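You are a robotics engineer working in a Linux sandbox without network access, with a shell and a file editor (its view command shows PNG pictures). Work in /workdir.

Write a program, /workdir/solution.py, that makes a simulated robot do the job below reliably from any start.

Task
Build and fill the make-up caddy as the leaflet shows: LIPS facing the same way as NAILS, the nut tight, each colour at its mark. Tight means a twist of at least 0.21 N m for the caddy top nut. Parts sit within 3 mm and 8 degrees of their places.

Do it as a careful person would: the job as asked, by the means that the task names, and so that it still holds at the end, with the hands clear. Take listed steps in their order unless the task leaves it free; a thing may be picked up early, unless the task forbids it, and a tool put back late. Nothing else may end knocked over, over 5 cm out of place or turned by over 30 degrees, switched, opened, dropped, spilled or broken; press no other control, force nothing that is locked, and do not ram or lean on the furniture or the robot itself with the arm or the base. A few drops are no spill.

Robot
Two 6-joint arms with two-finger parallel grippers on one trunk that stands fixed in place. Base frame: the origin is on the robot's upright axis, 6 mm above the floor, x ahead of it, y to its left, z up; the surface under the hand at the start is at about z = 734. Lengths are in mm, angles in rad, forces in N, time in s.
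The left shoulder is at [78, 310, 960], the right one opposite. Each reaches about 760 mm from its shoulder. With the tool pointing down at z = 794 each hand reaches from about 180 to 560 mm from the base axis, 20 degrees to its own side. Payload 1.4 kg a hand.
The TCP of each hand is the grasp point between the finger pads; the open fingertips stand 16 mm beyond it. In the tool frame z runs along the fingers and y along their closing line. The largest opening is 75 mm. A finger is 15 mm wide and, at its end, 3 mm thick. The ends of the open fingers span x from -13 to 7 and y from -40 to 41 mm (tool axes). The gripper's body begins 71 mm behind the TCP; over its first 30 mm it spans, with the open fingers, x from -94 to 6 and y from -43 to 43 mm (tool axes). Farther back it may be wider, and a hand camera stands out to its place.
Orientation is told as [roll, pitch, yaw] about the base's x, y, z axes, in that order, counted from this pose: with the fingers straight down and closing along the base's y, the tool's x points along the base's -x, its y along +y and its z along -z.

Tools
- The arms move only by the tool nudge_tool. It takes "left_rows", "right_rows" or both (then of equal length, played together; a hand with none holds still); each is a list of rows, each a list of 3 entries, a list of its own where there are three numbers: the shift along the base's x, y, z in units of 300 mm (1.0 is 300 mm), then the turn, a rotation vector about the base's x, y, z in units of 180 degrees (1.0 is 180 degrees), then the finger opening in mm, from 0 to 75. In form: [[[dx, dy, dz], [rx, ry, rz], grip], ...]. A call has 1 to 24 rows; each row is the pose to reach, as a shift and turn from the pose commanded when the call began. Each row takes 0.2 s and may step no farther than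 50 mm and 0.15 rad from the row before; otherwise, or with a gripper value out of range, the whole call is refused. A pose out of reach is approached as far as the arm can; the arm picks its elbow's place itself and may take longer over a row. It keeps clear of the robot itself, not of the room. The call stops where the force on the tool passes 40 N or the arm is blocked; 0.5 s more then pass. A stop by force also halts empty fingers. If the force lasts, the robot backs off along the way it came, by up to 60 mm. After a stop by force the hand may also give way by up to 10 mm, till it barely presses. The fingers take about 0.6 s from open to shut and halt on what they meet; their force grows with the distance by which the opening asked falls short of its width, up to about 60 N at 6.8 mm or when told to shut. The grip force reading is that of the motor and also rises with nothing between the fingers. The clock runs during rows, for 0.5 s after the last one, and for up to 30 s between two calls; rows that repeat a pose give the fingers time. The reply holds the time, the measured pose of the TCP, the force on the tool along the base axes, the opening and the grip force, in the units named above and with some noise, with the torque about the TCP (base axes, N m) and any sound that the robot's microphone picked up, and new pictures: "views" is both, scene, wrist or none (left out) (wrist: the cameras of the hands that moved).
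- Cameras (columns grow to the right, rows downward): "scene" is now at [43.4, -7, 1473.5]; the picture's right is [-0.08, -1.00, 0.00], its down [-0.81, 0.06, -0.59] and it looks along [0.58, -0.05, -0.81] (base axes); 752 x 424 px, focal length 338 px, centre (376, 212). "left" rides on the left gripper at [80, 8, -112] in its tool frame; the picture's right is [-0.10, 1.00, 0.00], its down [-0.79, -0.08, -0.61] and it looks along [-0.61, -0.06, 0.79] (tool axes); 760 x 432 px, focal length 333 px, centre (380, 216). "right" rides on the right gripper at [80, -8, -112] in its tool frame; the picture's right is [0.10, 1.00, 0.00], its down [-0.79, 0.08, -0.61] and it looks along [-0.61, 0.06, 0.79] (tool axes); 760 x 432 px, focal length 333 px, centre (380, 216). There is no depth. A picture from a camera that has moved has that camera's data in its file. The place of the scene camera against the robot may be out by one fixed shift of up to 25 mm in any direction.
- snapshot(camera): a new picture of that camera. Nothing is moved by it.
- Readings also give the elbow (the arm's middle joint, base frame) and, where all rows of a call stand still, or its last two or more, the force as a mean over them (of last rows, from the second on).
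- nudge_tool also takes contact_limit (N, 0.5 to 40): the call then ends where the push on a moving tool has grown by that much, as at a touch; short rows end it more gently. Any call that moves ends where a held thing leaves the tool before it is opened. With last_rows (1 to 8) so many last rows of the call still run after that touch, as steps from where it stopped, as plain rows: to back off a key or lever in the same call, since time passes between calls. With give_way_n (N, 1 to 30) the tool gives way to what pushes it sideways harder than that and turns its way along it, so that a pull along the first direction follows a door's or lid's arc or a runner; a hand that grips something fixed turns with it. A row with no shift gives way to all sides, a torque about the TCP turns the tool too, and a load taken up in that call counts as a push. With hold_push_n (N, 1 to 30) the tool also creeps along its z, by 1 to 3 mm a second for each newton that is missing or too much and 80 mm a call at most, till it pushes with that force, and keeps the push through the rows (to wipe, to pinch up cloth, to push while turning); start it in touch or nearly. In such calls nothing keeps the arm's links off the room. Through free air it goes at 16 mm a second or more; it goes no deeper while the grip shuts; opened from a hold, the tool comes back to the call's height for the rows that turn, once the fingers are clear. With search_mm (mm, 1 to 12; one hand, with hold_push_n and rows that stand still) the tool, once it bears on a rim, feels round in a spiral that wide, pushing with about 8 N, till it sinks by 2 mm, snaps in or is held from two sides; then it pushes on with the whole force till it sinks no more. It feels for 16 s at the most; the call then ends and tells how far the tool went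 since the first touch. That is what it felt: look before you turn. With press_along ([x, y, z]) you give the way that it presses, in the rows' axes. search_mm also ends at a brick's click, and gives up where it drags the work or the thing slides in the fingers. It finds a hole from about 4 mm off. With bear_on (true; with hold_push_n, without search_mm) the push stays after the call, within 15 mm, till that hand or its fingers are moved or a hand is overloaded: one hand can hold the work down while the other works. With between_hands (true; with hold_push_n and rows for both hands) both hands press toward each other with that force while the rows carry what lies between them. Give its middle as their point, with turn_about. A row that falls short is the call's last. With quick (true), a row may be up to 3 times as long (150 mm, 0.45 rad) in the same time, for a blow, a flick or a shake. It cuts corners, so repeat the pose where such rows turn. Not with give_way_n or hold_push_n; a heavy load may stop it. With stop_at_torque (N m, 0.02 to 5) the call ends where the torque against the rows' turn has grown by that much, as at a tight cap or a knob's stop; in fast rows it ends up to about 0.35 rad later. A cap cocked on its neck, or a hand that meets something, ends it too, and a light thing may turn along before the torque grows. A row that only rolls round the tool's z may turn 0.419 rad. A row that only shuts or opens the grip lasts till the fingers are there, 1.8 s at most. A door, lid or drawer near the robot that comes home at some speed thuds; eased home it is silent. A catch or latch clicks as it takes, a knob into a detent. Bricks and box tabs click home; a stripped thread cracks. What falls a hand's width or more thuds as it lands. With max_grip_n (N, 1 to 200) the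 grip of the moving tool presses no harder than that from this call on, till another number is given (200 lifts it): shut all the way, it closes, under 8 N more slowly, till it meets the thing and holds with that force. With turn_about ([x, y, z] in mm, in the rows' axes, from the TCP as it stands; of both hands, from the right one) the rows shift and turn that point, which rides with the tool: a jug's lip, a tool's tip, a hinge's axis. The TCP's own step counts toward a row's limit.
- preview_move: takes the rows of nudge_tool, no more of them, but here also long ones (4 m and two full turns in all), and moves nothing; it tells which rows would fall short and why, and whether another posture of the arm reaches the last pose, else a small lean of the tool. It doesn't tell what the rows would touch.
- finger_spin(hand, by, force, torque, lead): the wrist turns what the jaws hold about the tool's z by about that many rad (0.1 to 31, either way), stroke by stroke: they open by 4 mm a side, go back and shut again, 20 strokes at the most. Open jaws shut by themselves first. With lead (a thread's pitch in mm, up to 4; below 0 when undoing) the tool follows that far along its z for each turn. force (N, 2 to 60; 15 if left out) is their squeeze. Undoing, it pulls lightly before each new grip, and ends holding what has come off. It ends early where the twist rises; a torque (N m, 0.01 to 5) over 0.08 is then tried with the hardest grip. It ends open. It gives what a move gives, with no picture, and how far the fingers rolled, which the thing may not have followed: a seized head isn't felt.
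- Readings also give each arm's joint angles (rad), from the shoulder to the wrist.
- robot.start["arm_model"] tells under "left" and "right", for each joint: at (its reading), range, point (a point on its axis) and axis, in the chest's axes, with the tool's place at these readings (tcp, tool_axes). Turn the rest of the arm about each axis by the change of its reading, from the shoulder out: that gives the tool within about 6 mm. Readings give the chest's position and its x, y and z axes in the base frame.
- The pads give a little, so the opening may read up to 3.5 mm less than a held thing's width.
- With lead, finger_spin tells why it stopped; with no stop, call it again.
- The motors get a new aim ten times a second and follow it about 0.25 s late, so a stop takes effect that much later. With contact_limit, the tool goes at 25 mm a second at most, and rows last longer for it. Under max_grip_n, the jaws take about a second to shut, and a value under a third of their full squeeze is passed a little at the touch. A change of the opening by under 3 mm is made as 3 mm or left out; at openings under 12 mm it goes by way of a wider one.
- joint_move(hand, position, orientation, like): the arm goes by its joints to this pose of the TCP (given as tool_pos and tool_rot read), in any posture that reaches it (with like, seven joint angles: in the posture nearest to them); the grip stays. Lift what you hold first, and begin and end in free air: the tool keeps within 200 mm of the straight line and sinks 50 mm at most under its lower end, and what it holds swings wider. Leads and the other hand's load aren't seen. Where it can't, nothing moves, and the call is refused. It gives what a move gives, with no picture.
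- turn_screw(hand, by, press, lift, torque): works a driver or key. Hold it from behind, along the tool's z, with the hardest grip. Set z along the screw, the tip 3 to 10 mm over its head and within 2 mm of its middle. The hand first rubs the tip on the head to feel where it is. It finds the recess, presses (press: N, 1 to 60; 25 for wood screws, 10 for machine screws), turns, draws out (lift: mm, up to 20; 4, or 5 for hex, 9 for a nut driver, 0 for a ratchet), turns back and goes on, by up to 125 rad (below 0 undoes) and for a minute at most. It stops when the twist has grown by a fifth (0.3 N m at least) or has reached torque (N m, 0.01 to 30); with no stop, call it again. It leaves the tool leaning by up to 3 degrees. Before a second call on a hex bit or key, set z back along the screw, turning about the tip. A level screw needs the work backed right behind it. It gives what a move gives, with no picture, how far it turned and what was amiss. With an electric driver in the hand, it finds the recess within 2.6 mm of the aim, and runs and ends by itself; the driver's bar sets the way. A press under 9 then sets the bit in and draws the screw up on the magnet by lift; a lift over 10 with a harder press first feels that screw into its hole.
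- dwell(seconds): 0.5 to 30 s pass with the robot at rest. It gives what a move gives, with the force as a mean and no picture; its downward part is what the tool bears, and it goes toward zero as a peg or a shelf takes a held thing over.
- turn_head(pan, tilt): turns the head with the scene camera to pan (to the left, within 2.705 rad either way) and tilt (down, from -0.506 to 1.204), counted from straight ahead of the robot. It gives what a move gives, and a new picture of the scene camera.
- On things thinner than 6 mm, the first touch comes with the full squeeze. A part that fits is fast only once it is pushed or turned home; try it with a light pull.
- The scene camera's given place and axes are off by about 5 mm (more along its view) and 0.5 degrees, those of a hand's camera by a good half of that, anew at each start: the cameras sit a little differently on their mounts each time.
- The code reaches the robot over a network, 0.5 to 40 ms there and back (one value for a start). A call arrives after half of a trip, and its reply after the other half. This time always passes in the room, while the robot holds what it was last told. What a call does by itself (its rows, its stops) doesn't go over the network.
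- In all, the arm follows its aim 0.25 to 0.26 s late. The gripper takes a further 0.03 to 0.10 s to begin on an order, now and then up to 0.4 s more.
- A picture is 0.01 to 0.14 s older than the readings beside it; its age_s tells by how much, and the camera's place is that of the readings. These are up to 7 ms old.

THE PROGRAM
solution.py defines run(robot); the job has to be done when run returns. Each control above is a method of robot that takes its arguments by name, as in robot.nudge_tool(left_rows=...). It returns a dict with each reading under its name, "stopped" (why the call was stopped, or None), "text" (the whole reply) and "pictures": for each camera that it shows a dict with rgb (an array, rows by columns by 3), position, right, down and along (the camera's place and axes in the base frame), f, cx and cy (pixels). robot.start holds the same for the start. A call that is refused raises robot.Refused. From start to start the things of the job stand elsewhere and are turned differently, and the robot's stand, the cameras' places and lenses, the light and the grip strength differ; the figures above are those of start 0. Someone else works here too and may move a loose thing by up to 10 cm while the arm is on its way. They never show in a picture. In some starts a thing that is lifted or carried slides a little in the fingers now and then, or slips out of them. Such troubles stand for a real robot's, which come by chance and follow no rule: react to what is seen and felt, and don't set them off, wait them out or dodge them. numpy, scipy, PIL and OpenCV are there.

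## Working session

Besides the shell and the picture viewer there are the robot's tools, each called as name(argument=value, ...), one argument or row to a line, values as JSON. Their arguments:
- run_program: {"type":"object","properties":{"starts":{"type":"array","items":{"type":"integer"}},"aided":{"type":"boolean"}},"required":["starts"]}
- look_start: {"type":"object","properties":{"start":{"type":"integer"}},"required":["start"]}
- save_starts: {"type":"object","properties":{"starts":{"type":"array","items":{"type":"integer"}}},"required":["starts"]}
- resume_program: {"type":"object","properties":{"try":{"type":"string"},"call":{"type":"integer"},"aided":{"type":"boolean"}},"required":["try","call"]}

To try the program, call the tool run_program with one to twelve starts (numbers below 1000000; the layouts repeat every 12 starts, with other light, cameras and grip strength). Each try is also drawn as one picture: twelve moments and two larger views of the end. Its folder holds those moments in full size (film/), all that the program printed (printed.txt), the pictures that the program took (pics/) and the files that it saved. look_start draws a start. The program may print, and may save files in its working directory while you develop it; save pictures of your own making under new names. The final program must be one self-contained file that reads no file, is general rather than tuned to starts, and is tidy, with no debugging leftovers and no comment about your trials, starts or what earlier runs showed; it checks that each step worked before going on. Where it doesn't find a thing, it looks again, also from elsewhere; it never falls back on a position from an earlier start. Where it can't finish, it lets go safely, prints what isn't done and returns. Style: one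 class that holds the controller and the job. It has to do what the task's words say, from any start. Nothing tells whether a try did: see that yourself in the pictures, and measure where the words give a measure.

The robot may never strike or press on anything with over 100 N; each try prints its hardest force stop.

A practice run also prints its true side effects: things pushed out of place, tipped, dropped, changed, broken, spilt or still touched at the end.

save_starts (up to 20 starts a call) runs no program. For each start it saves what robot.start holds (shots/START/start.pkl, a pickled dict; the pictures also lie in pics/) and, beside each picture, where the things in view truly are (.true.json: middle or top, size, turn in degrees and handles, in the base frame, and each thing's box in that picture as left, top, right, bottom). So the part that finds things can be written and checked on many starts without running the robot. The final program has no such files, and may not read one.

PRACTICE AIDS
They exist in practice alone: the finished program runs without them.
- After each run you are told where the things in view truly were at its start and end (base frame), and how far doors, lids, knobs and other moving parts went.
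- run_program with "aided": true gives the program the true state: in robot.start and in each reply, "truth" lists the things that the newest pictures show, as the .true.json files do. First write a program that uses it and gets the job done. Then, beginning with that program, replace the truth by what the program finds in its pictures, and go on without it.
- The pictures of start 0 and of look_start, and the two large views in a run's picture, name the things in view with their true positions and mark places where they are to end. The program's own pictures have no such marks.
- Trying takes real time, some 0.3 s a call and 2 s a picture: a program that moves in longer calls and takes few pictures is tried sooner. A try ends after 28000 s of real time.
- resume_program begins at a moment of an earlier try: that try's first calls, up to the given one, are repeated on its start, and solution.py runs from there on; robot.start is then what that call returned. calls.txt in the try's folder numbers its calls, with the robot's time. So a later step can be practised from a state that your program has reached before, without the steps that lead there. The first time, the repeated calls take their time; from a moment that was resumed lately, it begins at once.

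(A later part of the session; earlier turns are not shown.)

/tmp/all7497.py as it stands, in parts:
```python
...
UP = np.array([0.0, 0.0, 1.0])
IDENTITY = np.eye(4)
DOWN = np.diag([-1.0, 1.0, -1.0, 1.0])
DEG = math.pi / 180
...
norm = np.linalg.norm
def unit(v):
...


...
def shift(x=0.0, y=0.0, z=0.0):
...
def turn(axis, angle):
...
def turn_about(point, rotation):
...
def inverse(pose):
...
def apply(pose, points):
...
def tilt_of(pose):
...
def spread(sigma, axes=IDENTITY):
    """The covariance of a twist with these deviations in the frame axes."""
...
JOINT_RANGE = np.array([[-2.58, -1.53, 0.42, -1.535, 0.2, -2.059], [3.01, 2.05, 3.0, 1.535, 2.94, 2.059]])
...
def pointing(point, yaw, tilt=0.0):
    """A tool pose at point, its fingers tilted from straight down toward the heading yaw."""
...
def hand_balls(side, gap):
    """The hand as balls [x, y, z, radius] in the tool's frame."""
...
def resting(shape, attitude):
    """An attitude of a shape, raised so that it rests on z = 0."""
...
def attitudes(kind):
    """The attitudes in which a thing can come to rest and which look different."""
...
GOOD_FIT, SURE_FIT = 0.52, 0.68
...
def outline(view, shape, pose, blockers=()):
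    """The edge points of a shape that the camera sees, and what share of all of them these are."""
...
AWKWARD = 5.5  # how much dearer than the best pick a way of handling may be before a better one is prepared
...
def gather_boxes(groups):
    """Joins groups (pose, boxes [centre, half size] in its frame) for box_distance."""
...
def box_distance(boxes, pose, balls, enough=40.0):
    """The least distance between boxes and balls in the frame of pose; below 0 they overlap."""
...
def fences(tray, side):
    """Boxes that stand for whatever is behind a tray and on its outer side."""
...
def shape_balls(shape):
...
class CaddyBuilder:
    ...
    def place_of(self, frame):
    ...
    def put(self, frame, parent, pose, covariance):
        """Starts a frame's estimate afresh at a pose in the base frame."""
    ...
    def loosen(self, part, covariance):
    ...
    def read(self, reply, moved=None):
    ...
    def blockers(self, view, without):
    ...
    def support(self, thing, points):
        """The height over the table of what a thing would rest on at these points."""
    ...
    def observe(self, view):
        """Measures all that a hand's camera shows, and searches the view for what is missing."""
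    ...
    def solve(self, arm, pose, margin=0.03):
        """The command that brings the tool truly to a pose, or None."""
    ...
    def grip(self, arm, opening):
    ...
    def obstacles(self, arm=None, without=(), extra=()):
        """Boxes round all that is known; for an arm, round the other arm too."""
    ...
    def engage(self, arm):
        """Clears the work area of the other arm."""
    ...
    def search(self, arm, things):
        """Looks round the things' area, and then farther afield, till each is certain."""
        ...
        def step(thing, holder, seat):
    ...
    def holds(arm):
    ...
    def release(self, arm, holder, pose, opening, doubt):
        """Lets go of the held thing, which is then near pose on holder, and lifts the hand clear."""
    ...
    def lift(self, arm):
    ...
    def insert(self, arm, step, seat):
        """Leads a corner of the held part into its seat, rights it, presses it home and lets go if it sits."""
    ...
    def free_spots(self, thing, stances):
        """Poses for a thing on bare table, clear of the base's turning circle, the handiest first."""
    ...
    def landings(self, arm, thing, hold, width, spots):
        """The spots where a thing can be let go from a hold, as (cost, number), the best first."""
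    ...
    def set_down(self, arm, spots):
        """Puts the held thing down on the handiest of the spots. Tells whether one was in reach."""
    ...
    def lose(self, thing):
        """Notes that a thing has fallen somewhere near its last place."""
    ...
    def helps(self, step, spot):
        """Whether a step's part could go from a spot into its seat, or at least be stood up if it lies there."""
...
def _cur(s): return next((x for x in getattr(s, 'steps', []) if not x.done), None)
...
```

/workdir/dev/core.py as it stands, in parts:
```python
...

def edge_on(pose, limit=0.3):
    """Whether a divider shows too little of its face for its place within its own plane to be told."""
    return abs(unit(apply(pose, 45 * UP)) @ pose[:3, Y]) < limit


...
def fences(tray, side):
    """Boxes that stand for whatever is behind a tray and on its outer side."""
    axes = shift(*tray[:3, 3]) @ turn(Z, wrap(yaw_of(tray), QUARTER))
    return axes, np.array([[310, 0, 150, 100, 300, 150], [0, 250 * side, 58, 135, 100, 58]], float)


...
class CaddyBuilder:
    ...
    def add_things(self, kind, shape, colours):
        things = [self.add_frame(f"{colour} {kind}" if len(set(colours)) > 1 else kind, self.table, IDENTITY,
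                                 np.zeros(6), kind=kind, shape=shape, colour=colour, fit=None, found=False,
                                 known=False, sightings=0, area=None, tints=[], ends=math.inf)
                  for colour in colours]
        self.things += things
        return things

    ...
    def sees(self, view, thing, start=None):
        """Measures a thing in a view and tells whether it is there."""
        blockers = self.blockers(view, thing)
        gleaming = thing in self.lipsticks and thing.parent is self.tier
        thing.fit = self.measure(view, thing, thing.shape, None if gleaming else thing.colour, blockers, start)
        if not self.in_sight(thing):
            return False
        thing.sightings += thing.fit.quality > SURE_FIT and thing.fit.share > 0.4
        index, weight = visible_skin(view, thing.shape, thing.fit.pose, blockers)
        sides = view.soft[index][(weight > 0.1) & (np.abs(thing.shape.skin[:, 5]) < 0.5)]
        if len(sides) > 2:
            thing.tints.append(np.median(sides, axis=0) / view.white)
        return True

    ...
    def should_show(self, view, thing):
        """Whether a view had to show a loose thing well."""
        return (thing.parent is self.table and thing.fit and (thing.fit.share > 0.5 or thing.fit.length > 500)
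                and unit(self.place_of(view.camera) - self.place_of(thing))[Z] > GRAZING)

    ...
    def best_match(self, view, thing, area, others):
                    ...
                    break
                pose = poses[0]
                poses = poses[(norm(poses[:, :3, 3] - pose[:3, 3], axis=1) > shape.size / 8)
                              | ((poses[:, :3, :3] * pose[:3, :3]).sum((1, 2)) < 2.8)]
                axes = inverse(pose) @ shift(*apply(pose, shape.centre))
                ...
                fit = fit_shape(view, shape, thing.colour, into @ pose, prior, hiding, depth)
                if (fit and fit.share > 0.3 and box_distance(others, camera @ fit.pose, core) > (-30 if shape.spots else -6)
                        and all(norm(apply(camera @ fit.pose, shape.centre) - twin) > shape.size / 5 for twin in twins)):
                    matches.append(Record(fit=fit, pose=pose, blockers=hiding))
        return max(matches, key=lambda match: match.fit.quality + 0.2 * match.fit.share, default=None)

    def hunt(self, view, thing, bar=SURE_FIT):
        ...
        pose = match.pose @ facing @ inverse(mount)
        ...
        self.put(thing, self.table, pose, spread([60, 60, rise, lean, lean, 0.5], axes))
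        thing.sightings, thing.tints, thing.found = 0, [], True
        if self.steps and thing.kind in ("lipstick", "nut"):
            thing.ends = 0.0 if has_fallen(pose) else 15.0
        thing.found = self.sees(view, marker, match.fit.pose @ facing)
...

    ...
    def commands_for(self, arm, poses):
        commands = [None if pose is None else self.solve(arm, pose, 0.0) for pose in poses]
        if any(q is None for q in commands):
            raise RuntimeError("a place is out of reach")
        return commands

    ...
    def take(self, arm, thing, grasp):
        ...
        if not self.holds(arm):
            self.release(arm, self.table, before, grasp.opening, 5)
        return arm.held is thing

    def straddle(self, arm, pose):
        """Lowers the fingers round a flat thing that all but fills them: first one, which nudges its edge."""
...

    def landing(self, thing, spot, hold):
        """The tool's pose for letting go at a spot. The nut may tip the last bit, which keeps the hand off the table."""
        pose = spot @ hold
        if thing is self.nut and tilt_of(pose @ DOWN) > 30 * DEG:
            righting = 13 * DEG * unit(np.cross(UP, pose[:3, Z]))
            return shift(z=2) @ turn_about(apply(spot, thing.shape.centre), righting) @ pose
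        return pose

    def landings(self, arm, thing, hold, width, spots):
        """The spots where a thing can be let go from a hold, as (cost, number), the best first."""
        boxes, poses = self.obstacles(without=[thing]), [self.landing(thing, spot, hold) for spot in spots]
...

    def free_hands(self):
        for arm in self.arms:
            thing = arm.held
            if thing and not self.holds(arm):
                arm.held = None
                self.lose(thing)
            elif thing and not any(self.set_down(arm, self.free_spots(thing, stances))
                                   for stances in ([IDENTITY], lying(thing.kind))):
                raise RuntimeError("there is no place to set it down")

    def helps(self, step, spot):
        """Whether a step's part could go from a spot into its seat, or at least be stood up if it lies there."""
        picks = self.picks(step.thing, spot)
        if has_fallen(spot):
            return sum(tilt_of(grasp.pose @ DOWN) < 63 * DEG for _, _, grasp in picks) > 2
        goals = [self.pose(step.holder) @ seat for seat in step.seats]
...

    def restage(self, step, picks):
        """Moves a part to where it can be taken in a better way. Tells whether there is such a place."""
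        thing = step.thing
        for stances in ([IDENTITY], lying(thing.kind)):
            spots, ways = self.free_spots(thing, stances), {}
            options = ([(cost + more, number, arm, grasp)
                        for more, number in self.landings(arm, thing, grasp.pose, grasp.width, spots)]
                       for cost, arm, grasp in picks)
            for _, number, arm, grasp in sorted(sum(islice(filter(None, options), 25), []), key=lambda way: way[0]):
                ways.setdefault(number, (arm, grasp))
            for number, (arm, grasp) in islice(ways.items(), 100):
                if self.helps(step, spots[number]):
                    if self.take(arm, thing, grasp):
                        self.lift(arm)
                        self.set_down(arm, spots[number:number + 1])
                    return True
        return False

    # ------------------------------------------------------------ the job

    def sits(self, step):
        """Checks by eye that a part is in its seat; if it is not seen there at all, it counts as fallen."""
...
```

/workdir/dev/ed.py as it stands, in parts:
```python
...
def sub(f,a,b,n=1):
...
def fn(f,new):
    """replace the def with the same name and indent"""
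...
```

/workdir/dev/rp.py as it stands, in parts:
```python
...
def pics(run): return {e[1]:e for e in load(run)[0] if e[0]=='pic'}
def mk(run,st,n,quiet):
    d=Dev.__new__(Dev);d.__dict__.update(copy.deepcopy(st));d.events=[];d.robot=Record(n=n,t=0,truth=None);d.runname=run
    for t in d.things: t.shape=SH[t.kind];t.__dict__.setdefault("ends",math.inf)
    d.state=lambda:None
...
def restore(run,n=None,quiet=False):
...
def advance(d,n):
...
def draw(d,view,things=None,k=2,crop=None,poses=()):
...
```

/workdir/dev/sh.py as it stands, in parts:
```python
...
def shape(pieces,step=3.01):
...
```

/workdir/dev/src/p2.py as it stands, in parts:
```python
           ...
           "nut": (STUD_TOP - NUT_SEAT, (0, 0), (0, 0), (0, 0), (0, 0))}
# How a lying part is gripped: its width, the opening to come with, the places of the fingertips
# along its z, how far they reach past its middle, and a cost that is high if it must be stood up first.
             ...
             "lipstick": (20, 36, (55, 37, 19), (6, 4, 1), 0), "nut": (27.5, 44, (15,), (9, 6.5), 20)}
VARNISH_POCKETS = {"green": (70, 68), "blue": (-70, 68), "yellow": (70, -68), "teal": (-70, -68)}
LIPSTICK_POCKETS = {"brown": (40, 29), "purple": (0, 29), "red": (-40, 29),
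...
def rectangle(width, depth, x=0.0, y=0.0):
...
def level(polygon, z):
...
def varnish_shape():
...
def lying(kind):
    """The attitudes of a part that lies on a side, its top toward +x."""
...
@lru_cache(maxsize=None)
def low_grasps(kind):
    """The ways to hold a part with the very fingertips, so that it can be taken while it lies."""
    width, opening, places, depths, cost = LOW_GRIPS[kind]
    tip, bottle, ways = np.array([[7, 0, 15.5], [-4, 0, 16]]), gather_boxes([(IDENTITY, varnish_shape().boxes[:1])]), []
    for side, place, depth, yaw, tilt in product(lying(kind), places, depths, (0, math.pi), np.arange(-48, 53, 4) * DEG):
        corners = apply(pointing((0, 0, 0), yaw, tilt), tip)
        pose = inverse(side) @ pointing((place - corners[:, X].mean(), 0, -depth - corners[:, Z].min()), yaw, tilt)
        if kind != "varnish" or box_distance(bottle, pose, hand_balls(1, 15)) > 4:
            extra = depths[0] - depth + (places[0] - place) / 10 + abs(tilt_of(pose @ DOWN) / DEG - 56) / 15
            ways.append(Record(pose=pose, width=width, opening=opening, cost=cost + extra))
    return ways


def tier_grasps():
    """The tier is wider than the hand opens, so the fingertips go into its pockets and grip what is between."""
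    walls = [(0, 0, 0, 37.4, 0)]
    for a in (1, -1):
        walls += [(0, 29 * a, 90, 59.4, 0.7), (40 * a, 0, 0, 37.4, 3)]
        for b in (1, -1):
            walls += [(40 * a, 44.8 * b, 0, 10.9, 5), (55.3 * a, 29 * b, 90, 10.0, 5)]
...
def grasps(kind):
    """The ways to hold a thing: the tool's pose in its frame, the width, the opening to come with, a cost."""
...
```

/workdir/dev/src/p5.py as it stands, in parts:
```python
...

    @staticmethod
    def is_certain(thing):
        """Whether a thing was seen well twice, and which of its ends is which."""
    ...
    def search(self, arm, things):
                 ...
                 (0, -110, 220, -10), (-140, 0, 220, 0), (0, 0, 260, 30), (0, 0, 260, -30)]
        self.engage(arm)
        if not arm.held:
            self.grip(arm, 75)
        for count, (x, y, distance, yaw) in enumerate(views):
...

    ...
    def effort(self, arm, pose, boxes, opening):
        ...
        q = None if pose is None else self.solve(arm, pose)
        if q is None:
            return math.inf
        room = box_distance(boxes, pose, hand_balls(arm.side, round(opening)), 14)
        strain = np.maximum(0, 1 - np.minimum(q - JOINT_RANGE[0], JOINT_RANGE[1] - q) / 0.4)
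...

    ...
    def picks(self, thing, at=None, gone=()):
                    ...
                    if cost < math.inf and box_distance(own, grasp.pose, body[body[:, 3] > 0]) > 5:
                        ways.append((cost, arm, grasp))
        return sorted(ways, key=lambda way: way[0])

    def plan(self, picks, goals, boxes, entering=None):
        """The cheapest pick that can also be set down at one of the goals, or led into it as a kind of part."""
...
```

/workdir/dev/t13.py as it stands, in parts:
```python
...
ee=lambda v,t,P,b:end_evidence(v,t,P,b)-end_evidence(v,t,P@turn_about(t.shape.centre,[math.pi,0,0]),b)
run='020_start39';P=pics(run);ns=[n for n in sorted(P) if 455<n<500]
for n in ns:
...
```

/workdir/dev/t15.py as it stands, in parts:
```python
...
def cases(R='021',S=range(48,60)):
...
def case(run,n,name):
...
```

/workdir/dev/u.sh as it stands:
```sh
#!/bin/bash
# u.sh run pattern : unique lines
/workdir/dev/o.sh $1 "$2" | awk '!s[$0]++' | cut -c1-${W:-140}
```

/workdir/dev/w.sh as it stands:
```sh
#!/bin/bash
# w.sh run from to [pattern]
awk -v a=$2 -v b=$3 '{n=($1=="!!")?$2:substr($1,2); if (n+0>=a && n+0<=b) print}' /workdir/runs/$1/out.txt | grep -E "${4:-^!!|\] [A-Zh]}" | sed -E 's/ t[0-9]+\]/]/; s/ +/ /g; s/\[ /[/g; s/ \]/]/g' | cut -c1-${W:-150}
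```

```bash
cd /workdir; cp -r dev/src dev/src_021; cat > /tmp/e.py <<'E'
import sys; sys.path.insert(0,'/workdir/dev')
from ed import *
s=open('/workdir/dev/src/p2.py').read()
a=s.index('# How a lying part is gripped');b=s.index('VARNISH_POCKETS = ')
open('/workdir/dev/src/p2.py','w').write(s[:a]+'''# How a fallen part is gripped: its width, the openings to come with, the places of the fingertips
# along its z, how far they reach past its middle, and a cost that is high if it must be set down again.
LOW_GRIPS = {"divider": [(72, (75,), (28,), (1.0, -0.5, -2), 20)],
             "varnish": [(15.5, (42,), (55,), (9.5, 7.5, 4), 0), (30, (46, 39), (29, 16), (3, -3, -8), 20)],
             "lipstick": [(20, (36, 28), (55, 37, 19), (6, 3, -3), 0)],
             "nut": [(27.5, (44, 36), (15, 10), (9, 6.5), 20)]}
'''+s[b:])
fn('p2','''
def low_grasps(kind):
    """The ways to hold a part with the very fingertips, so that it can be taken while it lies or is upside down."""
    tip, ways = np.array([[7, 0, 15.5], [-4, 0, 16]]), []
    bottle = gather_boxes([(IDENTITY, varnish_shape().boxes[:1])])
    for width, openings, places, depths, cost in LOW_GRIPS[kind]:
        tilts = np.arange(-48, 53, 4) * DEG
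        for side, place, depth, yaw, tilt in product(lying(kind), places, depths, (0, math.pi), tilts):
            corners = apply(pointing((0, 0, 0), yaw, tilt), tip)
            pose = inverse(side) @ pointing((place - corners[:, X].mean(), 0, -depth - corners[:, Z].min()), yaw, tilt)
            if width > 16 or box_distance(bottle, pose, hand_balls(1, 15)) > 4:
                extra = (depths[0] - depth) / 1.5 + (places[0] - place) / 10 + abs(tilt_of(pose @ DOWN) / DEG - 56) / 15
                ways += [Record(pose=pose, width=width, opening=opening, cost=cost + extra + 3 * rank)
                         for rank, opening in enumerate(openings)]
    if kind == "nut":
        ways += [Record(pose=shift(z=30) @ DOWN @ way.pose, width=way.width, opening=40, cost=22 + way.cost)
                 for way in grasps(kind)]
    return ways
''')
sub('p4','''np.array([[310, 0, 150, 100, 300, 150], [0, 250 * side, 58, 135, 100, 58]], float)''','''np.array([[410, 0, 0, 200, 500, 300], [0, 250 * side, 0, 135, 100, 116]], float)''')
sub('p3','''def edge_on(pose''','''def borrowed(view, shape, pose, blockers):
    """The share of a shape's outline that runs along the outlines of other things."""
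    line = outline(view, shape, pose, blockers)
    shared = np.zeros(len(line.pixels), bool)
    for number, (at, known) in enumerate(blockers):
        other = outline(view, known, at, blockers[:number] + blockers[number + 1:])
        apart = line.pixels[:, None] - other.pixels
        shared |= ((np.abs((apart * other.normals).sum(2)) < 2) & (np.abs(line.normals @ other.normals.T) > 0.97)
                   & (norm(apart, axis=2) < 4 * view.f / apply(at, other.points)[:, Z])).any(1)
    return line.weight @ shared / (line.weight.sum() + 1e-6)


def edge_on(pose''')
sub('p4','''                    matches.append(Record(fit=fit''','''                    fit.quality -= max(0.0, borrowed(view, shape, fit.pose, blockers) - 0.15)
                    matches.append(Record(fit=fit''')
sub('p4','''        thing.sightings += thing.fit.quality''','''        if thing.strayed and thing.parent is self.table:
            self.prop_up(thing, self.place_of(view.camera))
        thing.sightings += thing.fit.quality''')
sub('p4','''    @staticmethod
    def in_sight(''','''    def prop_up(self, thing, eye):
        """Moves the estimate of a thing toward the eye if it has sunk into what the thing rests on."""
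        balls, sight = shape_balls(thing.shape), eye - self.place_of(thing)
        points = apply(self.pose(thing), balls[:, :3])
        sunk = self.place_of(self.table)[Z] + self.support(thing, points).min() - (points[:, Z] - balls[:, 3]).min()
        if sunk > 0:
            thing.pose = shift(*sight * sunk / max(sight[Z], 50)) @ thing.pose
            self.loosen(thing, spread(sunk * np.array([0.4, 0.4, 0.4, 0.005, 0.005, 0.005])))

    @staticmethod
    def in_sight(''')
sub('p4','''known=False, sightings=0, area=None, tints=[], ends=math.inf)''','''known=False, strayed=False, sightings=0, area=None, tints=[], ends=math.inf,
                                 misses=[])''')
sub('p4','''        thing.sightings, thing.tints, thing.found = 0, [], True
''','''        thing.sightings, thing.tints, thing.found = 0, [], True
        thing.strayed = bool(self.steps) and thing.kind in LOW_GRIPS
''')
sub('p5','''        if q is None:
            return math.inf
        room =''','''        if q is None or norm(pose[:2, 3] - self.other(arm).shoulder.pose[:2, 3]) < 285:
            return math.inf
        room =''')
sub('p5','''        return sorted(ways, key=lambda way: way[0])

    def plan''','''        return sorted(ways, key=lambda way: way[0])

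    def plan''')
sub('p5','''                        ways.append((cost, arm, grasp))''','''                        cost += sum(used is arm and np.trace(inverse(hold) @ grasp.pose) > 3.8 for used, hold in thing.misses)
                        ways.append((cost, arm, grasp))''')
sub('p6','''        commands = [None if pose is None else self.solve(arm, pose, 0.0) for pose in poses]
        if any(q is None for q in commands):
            raise RuntimeError("a place is out of reach")
        return commands''','''        commands = [None if pose is None else self.solve(arm, pose, -0.04) for pose in poses]
        if any(q is None for q in commands):
            raise RuntimeError("a place is out of reach")
        return [np.clip(q, *JOINT_RANGE) for q in commands]''')
sub('p6','''        self.engage(arm)
        self.grip(arm, grasp.opening)
''','''        thing.misses.append((arm, grasp.pose))
        self.engage(arm)
        self.grip(arm, grasp.opening)
''')
sub('p6','''            self.release(arm, self.table, before, grasp.opening, 5)
        return arm.held is thing''','''            self.release(arm, self.table, before, grasp.opening, 5)
            return False
        thing.misses.pop()
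        return True''')
fn('p9','''
    def landing(self, thing, spot, hold):
        """The tool's pose for letting go at a spot. The nut may tip the last bit, which keeps the hand off the table."""
        pose = spot @ hold
        if thing is self.nut and tilt_of(pose @ DOWN) > 30 * DEG:
            righting = 13 * DEG * unit(np.cross(UP, pose[:3, Z]))
            pose = shift(z=2) @ turn_about(apply(spot, thing.shape.centre), righting) @ pose
        tips = apply(pose, level(rectangle(11, min(thing.shape.size, 80), 1.5), 16))
        return shift(z=max(0.0, self.place_of(self.table)[Z] + 2 - tips[:, Z].min())) @ pose
''')
fn('p9','''
    def free_hands(self):
        for arm in self.arms:
            thing = arm.held
            if thing and not self.holds(arm):
                arm.held = None
                self.lose(thing)
            elif thing:
                as_held = DOWN @ shift(*-thing.pose[:3, 3]) @ thing.pose
                if not any(self.set_down(arm, self.free_spots(thing, stances))
                           for stances in ([IDENTITY], lying(thing.kind), [as_held])):
                    raise RuntimeError("there is no place to set it down")
''')
sub('p9','''tilt_of(grasp.pose @ DOWN) < 63 * DEG for''','''tilt_of(grasp.pose @ DOWN) < tilt_of(spot) - 27 * DEG for''')
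E
python3 /tmp/e.py; cat > /tmp/a.py <<'E'
import sys; sys.path.insert(0,'/workdir/dev')
from t16 import *
print({k:len(low_grasps(k)) for k in LOW_GRIPS})
d,v=restore('021_start50',42);d.observe(v)
cv2.imwrite('/workdir/v/a.png',draw(d,v,None,2))
E
python3 /tmp/a.py | grep -v ' \. '
```

```text
{'divider': 312, 'varnish': 2764, 'lipstick': 3744, 'nut': 1880}Traceback (most recent call last):
  File "/tmp/a.py", line 4, in <module>
    d,v=restore('021_start50',42);d.observe(v)
                                  ~~~~~~~~~^^^
  File "/tmp/all7609.py", line 1185, in observe
    missed = [thing for thing in shown if not self.sees(view, thing)]
                                              ~~~~~~~~~^^^^^^^^^^^^^
  File "/tmp/all7609.py", line 1020, in sees
    if thing.strayed and thing.parent is self.table:
       ^^^^^^^^^^^^^
AttributeError: 'types.SimpleNamespace' object has no attribute 'strayed'
```

View /workdir/v/a.png

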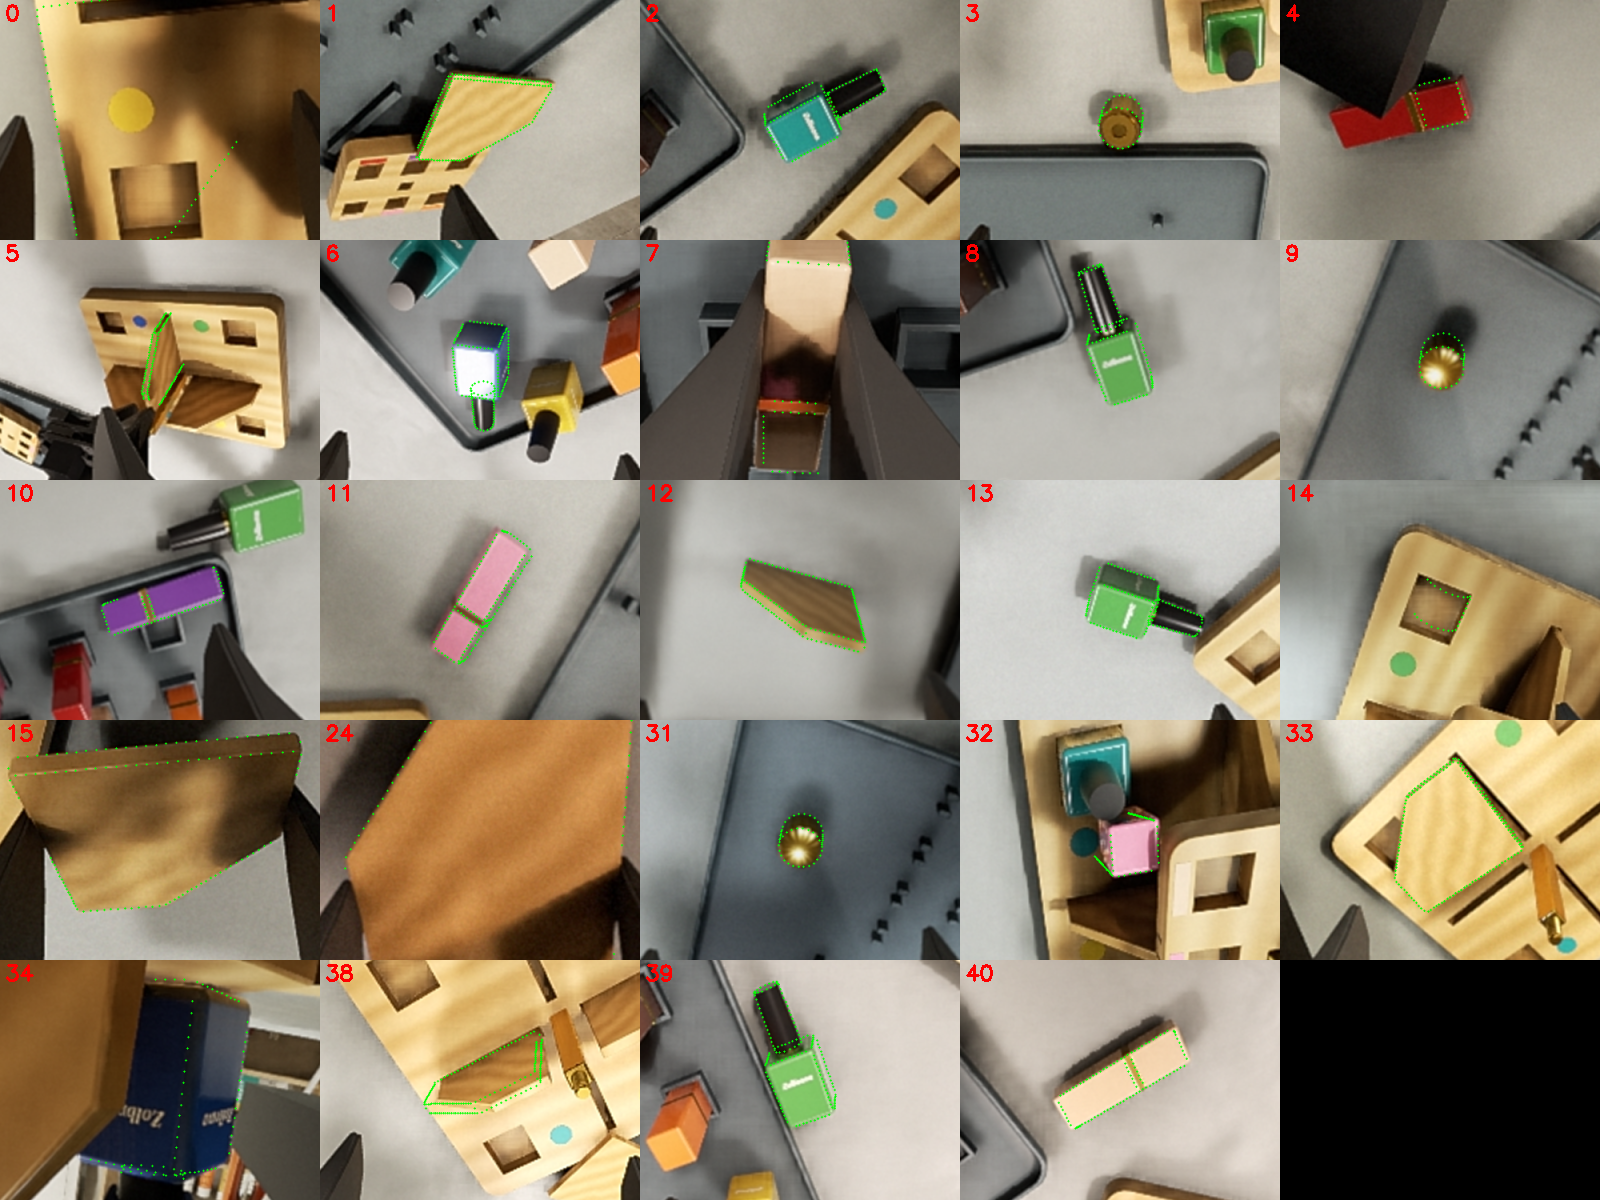

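```bash
cd /workdir; python3 - <<'E'
s=open('dev/rp.py').read()
s=s.replace('''t.__dict__.setdefault("ends",math.inf)''','''t.__dict__.setdefault("ends",math.inf);t.__dict__.setdefault("misses",[]);t.__dict__.setdefault("strayed",t.kind in LOW_GRIPS and (t.ends<1e9 or tilt_of(t.pose)>.1))
    if d.fences: d.fences=[fences(d.pose(t),a.side) for a,t in zip(d.arms,d.trays)]''')
open('dev/rp.py','w').write(s)
E
cat > /tmp/a.py <<'E'
import sys; sys.path.insert(0,'/workdir/dev')
from t16 import *
d,v=restore('021_start50',42);d.observe(v)
cv2.imwrite('/workdir/v/a.png',draw(d,v,None,2,(150,0,650,300)))
for n in [n for n in pics('021_start50') if 42<n<=56]: d.observe(advance(d,n))
E
python3 /tmp/a.py | grep -v ' \. '; dev/w.sh 021_start50 43 56 'divider' | cut -c1-60 | paste - - | head -20
```

```text
[42 t0] hunt tier True 0.95 [594.7 343.7 747.4] yaw -99.1 tilt 0.5
[42 t0] hunt divider True 0.92 [506.9 378.4 735.6] yaw -83.2 tilt 0.1
[42 t0] hunt divider True 0.91 [436.9 370.6 735.6] yaw -83.5 tilt 0.0
[42 t0] hunt divider True 0.91 [471.9 374.6 735.6] yaw -83.4 tilt 0.1
[42 t0] hunt divider True 0.81 [646.9 355.  735.6] yaw -171.2 tilt 0.3
[42 t0] hunt nut False 0.8 
[42 t0] hunt nut True 0.81 [462.3 273.1 735.6] yaw 11.6 tilt 0.2
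[56 t0] hunt divider False 0.4 
[44] . l divider q0.96 e0.96 p0.98 sh1.00 s0.9 d0.9 r0.1 	[44] . l divider q0.91 e0.91 p0.99 sh0.97 s0.3 d0.2 r0.1 
[44] . l divider q0.92 e0.93 p0.98 sh1.00 s0.8 d0.1 r0.2 	[44] . l divider q0.02 e0.10 p0.47 sh0.50 s0.6 d2.3 r1.7 BAD
[44] . l divider q0.24 e0.26 p0.63 sh0.44 s2.6 d5.1 r2.6 BAD	[46] . l divider q0.88 e0.88 p0.97 sh1.00 s0.6 d0.8 r0.2 
[46] . l divider q0.92 e0.92 p0.98 sh1.00 s1.2 d1.4 r0.1 	[46] . l divider q0.96 e0.97 p0.97 sh0.61 s1.0 d1.4 r0.8 
[48] . l divider q0.92 e0.92 p0.95 sh0.92 s1.4 d0.5 r0.3 	[48] . l divider q0.91 e0.92 p0.93 sh0.83 s0.8 d0.1 r0.1 
[48] . l divider q0.88 e0.88 p0.66 sh0.72 s0.8 d0.2 r0.1 	[48] . l divider q0.72 e0.74 p0.95 sh0.33 s2.0 d3.7 r1.7 
[50] . l divider q0.91 e0.91 p0.96 sh1.00 s1.3 d0.3 r0.1 	[50] . l divider q0.98 e0.98 p0.87 sh0.78 s0.8 d0.3 r0.0 
[50] . l divider q0.97 e0.97 p0.77 sh0.57 s0.9 d0.3 r0.0 	[52] . l divider q0.88 e0.88 p0.97 sh1.00 s0.9 d0.9 r0.1 
[52] . l divider q0.44 e0.50 p0.77 sh0.68 s3.8 d6.1 r8.0 BAD	[52] . l divider q0.98 e0.98 p0.97 sh0.40 s0.8 d1.1 r1.2 
[52] . l divider q0.77 e0.82 p0.86 sh0.82 s3.8 d21.7 r1.4 	[56] . r divider q0.76 e0.83 p0.93 sh1.00 s4.1 d0.4 r0.4 
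[56] . r divider q-0.17 e0.24 p0.14 sh0.66 s1.7 d6.1 r0.2 BA	[56] . r divider q-0.20 e0.23 p0.14 sh0.69 s1.7 d2.9 r0.8 BA
[56] . r divider q0.84 e0.86 p0.95 sh1.00 s2.0 d20.1 r21.5 	[56] hunt divider True 0.84 [843.7 351.8 732.9] yaw 105.5 ti
```

View /workdir/v/a.png

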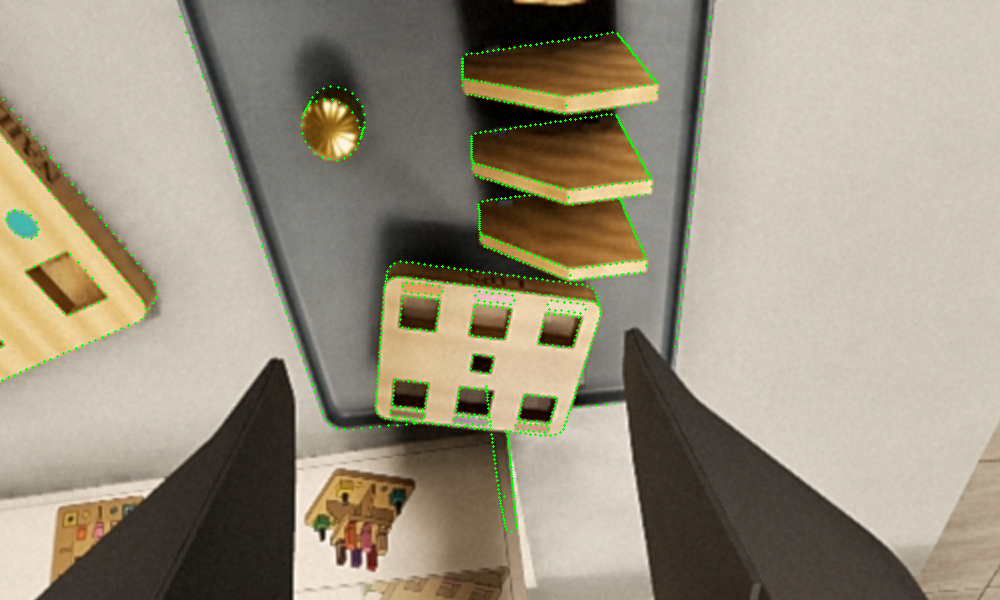

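```bash
cd /workdir; cat > /tmp/a.py <<'E'
import re,glob,numpy as np,collections
Q=collections.defaultdict(list);H=collections.defaultdict(list);N=[]
for f in glob.glob('/workdir/runs/02[01]*/out.txt')+glob.glob('/workdir/runs/019*/out.txt'):
    for l in open(f):
        if 'TAKE' in l or 'SURVEYED' in l: N.append(int(l[1:].split()[0]));break
        m=re.search(r'\. [lr] (?:\w+ )?(\w+) +q(\S+) e(\S+) p(\S+) sh(\S+)',l)
        if m and float(m[5])>.4: Q[m[1]].append(float(m[2]))
        m=re.search(r'hunt (?:\w+ )?(\w+) True (\S+)',l)
        if m: H[m[1]].append(float(m[2]))
for k in Q: print(k,len(Q[k]),np.quantile(Q[k],[.02,.05,.1,.25,.5,.9]).round(2),len(H[k]),H[k] and np.quantile(H[k],[0,.1,.5]).round(2))
print(sorted(N))
E
python3 /tmp/a.py
```

```text
tool 174 [0.87 0.89 0.9  0.92 0.93 0.96] 0 []
base 304 [0.84 0.87 0.89 0.92 0.95 0.98] 36 [0.95 0.96 0.98]
varnish 581 [0.67 0.71 0.75 0.79 0.84 0.89] 132 [0.66 0.77 0.86]
lipstick 747 [0.61 0.67 0.72 0.8  0.85 0.94] 198 [0.65 0.77 0.89]
tier 92 [0.84 0.86 0.87 0.92 0.95 0.97] 25 [0.83 0.86 0.94]
divider 346 [0.41 0.64 0.78 0.87 0.91 0.97] 104 [0.56 0.79 0.92]
nut 91 [0.61 0.62 0.69 0.76 0.84 0.94] 25 [0.65 0.72 0.85]
[46, 46, 46, 46, 46, 46, 46, 46, 46, 46, 46, 48, 50, 50, 50, 50, 50, 52, 52, 52, 56, 56, 56, 56, 58]
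```

```bash
cd /workdir; cat > /tmp/e.py <<'E'
import sys; sys.path.insert(0,'/workdir/dev')
from ed import *
sub('p4','''        thing.sightings += thing.fit.quality > SURE_FIT and thing.fit.share > 0.4
''','''        thing.sightings += thing.fit.quality > SURE_FIT + 0.08 * (thing in self.dividers) and self.telling(thing, thing.fit, 0.4)
''')
sub('p4','''    @staticmethod
    def in_sight(''','''    def telling(self, thing, fit, share):
        """Whether enough of a thing shows in a fit to tell it from other edges."""
        return fit.share > share and not (thing in self.dividers and edge_on(fit.pose, 0.12))

    @staticmethod
    def in_sight(''')
sub('p4','''                if (fit and fit.share > 0.3 and box_distance(others, camera @ fit.pose, core) > (-30 if shape.spots else -6)
''','''                if (fit and self.telling(thing, fit, 0.3)
                        and box_distance(others, camera @ fit.pose, core) > (-30 if shape.spots else -5)
''')
sub('p4','''        """Whether a view had to show a loose thing well."""
        return (thing.parent is self.table and thing.fit and (thing.fit.share > 0.5 or thing.fit.length > 500)
''','''        """Whether a view had to show a loose thing well. One that is not yet confirmed is doubted sooner."""
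        share = 0.3 if thing.sightings < 2 and thing is not self.base else 0.5
        return (thing.parent is self.table and thing.fit and (thing.fit.share > share or thing.fit.length > 500)
''')
fn('p9','''
    def restage(self, step, picks):
        """Moves a part to where it can be taken in a better way. Tells whether there is such a place."""
        thing, distinct = step.thing, {}
        for cost, arm, grasp in picks:
            distinct.setdefault((arm.name, grasp.width, *grasp.pose[:3, :3].round(2).flat), (cost, arm, grasp))
        for stances in ([IDENTITY], lying(thing.kind), [DOWN] * (thing is self.nut)):
            spots, ways = self.free_spots(thing, stances), {}
            options = ([(cost + more, number, arm, grasp)
                        for more, number in self.landings(arm, thing, grasp.pose, grasp.width, spots)]
                       for cost, arm, grasp in distinct.values())
            for _, number, arm, grasp in sorted(sum(islice(filter(None, options), 25), []), key=lambda way: way[0]):
                ways.setdefault(number, (arm, grasp))
            for number, (arm, grasp) in islice(ways.items(), 60):
                if self.helps(step, spots[number]):
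                    if self.take(arm, thing, grasp):
                        self.lift(arm)
                        self.set_down(arm, spots[number:number + 1])
                    return True
        return False
''')
E
python3 /tmp/e.py; cat > dev/t14.py <<'E'
"""planner check for fallen parts: t14.py mc START.. | t14.py cases J.."""
import sys; sys.path.insert(0,'/workdir/dev')
from t16 import *
from rp import _cur
def chain(d,st):
    t=st.thing;o=[];t0=time.time()
    def take(arm,thing,g): o.append(f'{arm.name[0]}{round(tilt_of(g.pose@DOWN)/DEG)}w{g.width}');return True
    def sd(a,s): o.append(f'>{s[0][:2,3].round()}t{round(tilt_of(s[0])/DEG)}');d.put(t,d.table,s[0],spread(np.zeros(6)))
    d.take=take;d.lift=lambda a:0;d.set_down=sd
    def dr(arm,thing,tool,move): o.append(f'drag{move[:2,3].round()}');d.put(t,d.table,move@d.pose(t),spread(np.zeros(6)))
    d.drag=dr
    for k in range(6):
        picks=d.picks(t);way=d.plan(picks,[d.pose(st.holder)@s for s in st.seats],d.obstacles(without=[t]),t.kind)
        if way.cost>3*AWKWARD and picks and d.restage(st,picks): continue
        if way.cost==math.inf and hasattr(d,'shove') and d.shove(t): continue
        break
    return ('ok' if way.cost<math.inf else 'FAIL'),len(picks),round(way.cost,1),*o,f'{time.time()-t0:.0f}s'
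if sys.argv[1]=='cases':
    C=list(cases())
    for j in map(int,sys.argv[2:]):
        run,n,name,w=C[j];d,v,st,T=case(run,n,name);print(j,name,*chain(d,st),flush=True)
else:
  for S in sys.argv[2:]:
    run='020_start'+S;P=pics(run);rnd=np.random.default_rng(int(S))
    for i in (0,2,3,4,6,7,9,9,9,10,12,15):
        n=min(n for n in P if sum(s.done for s in P[n][4]['steps'])==i and any(a.held and a.held.kind!='base' for a in P[n][4]['arms']))
        d,v=restore(run,n,True);st=_cur(d);t=st.thing;A=attitudes(t.kind)[1:];a=A[rnd.integers(len(A)) if t.kind!='lipstick' else 0]
        for arm in d.arms: arm.held=None;arm.droop*=0
        while 1:
            c=d.place_of(t)+rnd.uniform(.1,1)*(d.place_of(d.base)-d.place_of(t))+rnd.normal(0,50,3)
            p=d.pose(d.table)@shift(*c[:2],d.support(t,c[None])[0])@turn(Z,rnd.uniform(0,7))@shift(*-apply(a,t.shape.centre)[:2])@resting(t.shape,a)
            if box_distance(d.obstacles(without=[t]),shift(z=3)@p,shape_balls(t.shape))>1: break
        d.put(t,d.table,p,spread(np.zeros(6)));r=chain(d,st)
        print(S,t.kind,c[:2].round(),d.support(t,c[None])[0],round(tilt_of(p)/DEG),*r,flush=True)
E
(python3 dev/t14.py cases 1 2 3 6 8 9 10 > /tmp/1.txt 2>&1 &  python3 dev/t14.py cases 11 12 13 31 32 33 39 40 > /tmp/2.txt 2>&1; wait); cat /tmp/1.txt /tmp/2.txt
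```

```text
1 divider FAIL 11 inf 0s
2 teal varnish ok 394 2.3 r90w30 >[ 484. -383.]t90 1s
3 nut ok 43 5.0 0s
6 blue varnish FAIL 0 inf 0s
8 green varnish ok 148 0.0 r46w30 >[ 320. -213.]t0 1s
9 nut ok 127 5.0 0s
10 purple lipstick ok 13 13.5 1s
11 pink lipstick ok 310 6.7 1s
12 divider ok 60 0.2 l0w6.2 >[280. 196.]t0 0s
13 green varnish ok 300 0.0 r90w15.5 >[ 345. -175.]t90 r66w15.5 >[ 360. -162.]t0 3s
31 nut ok 128 5.0 0s
32 pink lipstick FAIL 0 inf 0s
33 divider FAIL 3 inf 0s
39 green varnish ok 89 0.0 r46w30 >[ 280. -184.]t0 1s
40 beige lipstick ok 133 7.2 1s
```

```bash
cd /workdir; (python3 dev/t14.py mc 36 38 40 41 > /tmp/1.txt 2>&1 &  python3 dev/t14.py mc 42 43 44 45 > /tmp/2.txt 2>&1; wait); cat /tmp/1.txt /tmp/2.txt | grep -v ' ok ' ; cat /tmp/1.txt /tmp/2.txt | grep ' ok ' | awk '{n=gsub(/>/,">"); print $2,n}' | sort | uniq -c | tr '\n' ' '
```

```text
36 divider [290. -24.] 22.2 90 FAIL 81 inf r122w72 >[ 313. -267.]t90 r62w72 >[ 488. -187.]t90 r62w72 >[ 488. -187.]t90 r62w72 >[ 488. -187.]t90 r62w72 >[ 488. -187.]t90 r62w72 >[ 488. -187.]t90 9s
36 nut [368.  78.] 22.2 90 FAIL 0 inf 0s
36 nut [405.  34.] 22.2 90 FAIL 0 inf 0s
36 nut [361.  76.] 22.2 90 FAIL 0 inf 0s
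38 varnish [238.  56.] 22.2 90 FAIL 0 inf 1s
38 varnish [485.  88.] 0.0 90 FAIL 438 inf l98w15.5 >[510. 148.]t90 l90w15.5 >[510. 148.]t90 l90w15.5 >[510. 148.]t90 l90w15.5 >[510. 148.]t90 l90w15.5 >[510. 148.]t90 l90w15.5 >[510. 148.]t90 13s
40 divider [256.  34.] 22.2 90 FAIL 0 inf 0s
40 varnish [158.  14.] 0.0 90 FAIL 0 inf 0s
40 nut [266.  79.] 22.2 180 FAIL 0 inf 0s
41 nut [319.  97.] 22.2 90 FAIL 0 inf 0s
41 lipstick [252.  -7.] 22.2 90 FAIL 0 inf 1s
41 lipstick [318.  -3.] 111.5 90 FAIL 0 inf 1s
42 divider [257.  48.] 22.2 90 FAIL 0 inf 0s
42 lipstick [231.  13.] 22.2 90 FAIL 0 inf 1s
43 divider [251.  25.] 22.2 90 FAIL 0 inf 0s
43 nut [193. -21.] 0.0 90 FAIL 0 inf 0s
43 lipstick [199. -67.] 0.0 90 FAIL 0 inf 1s
44 divider [217.  -3.] 22.2 90 FAIL 0 inf 0s
44 varnish [167. 105.] 0.0 90 FAIL 0 inf 1s
44 lipstick [364. -31.] 22.2 90 FAIL 0 inf 1s
45 nut [330. -77.] 22.2 180 FAIL 0 inf 0s
     10 divider 1       8 divider 2       1 divider 3      11 lipstick 0       7 lipstick 1       1 lipstick 2       2 nut 0       7 nut 1       7 nut 2       1 nut 3       6 varnish 0       7 varnish 1       7 varnish 2 
```

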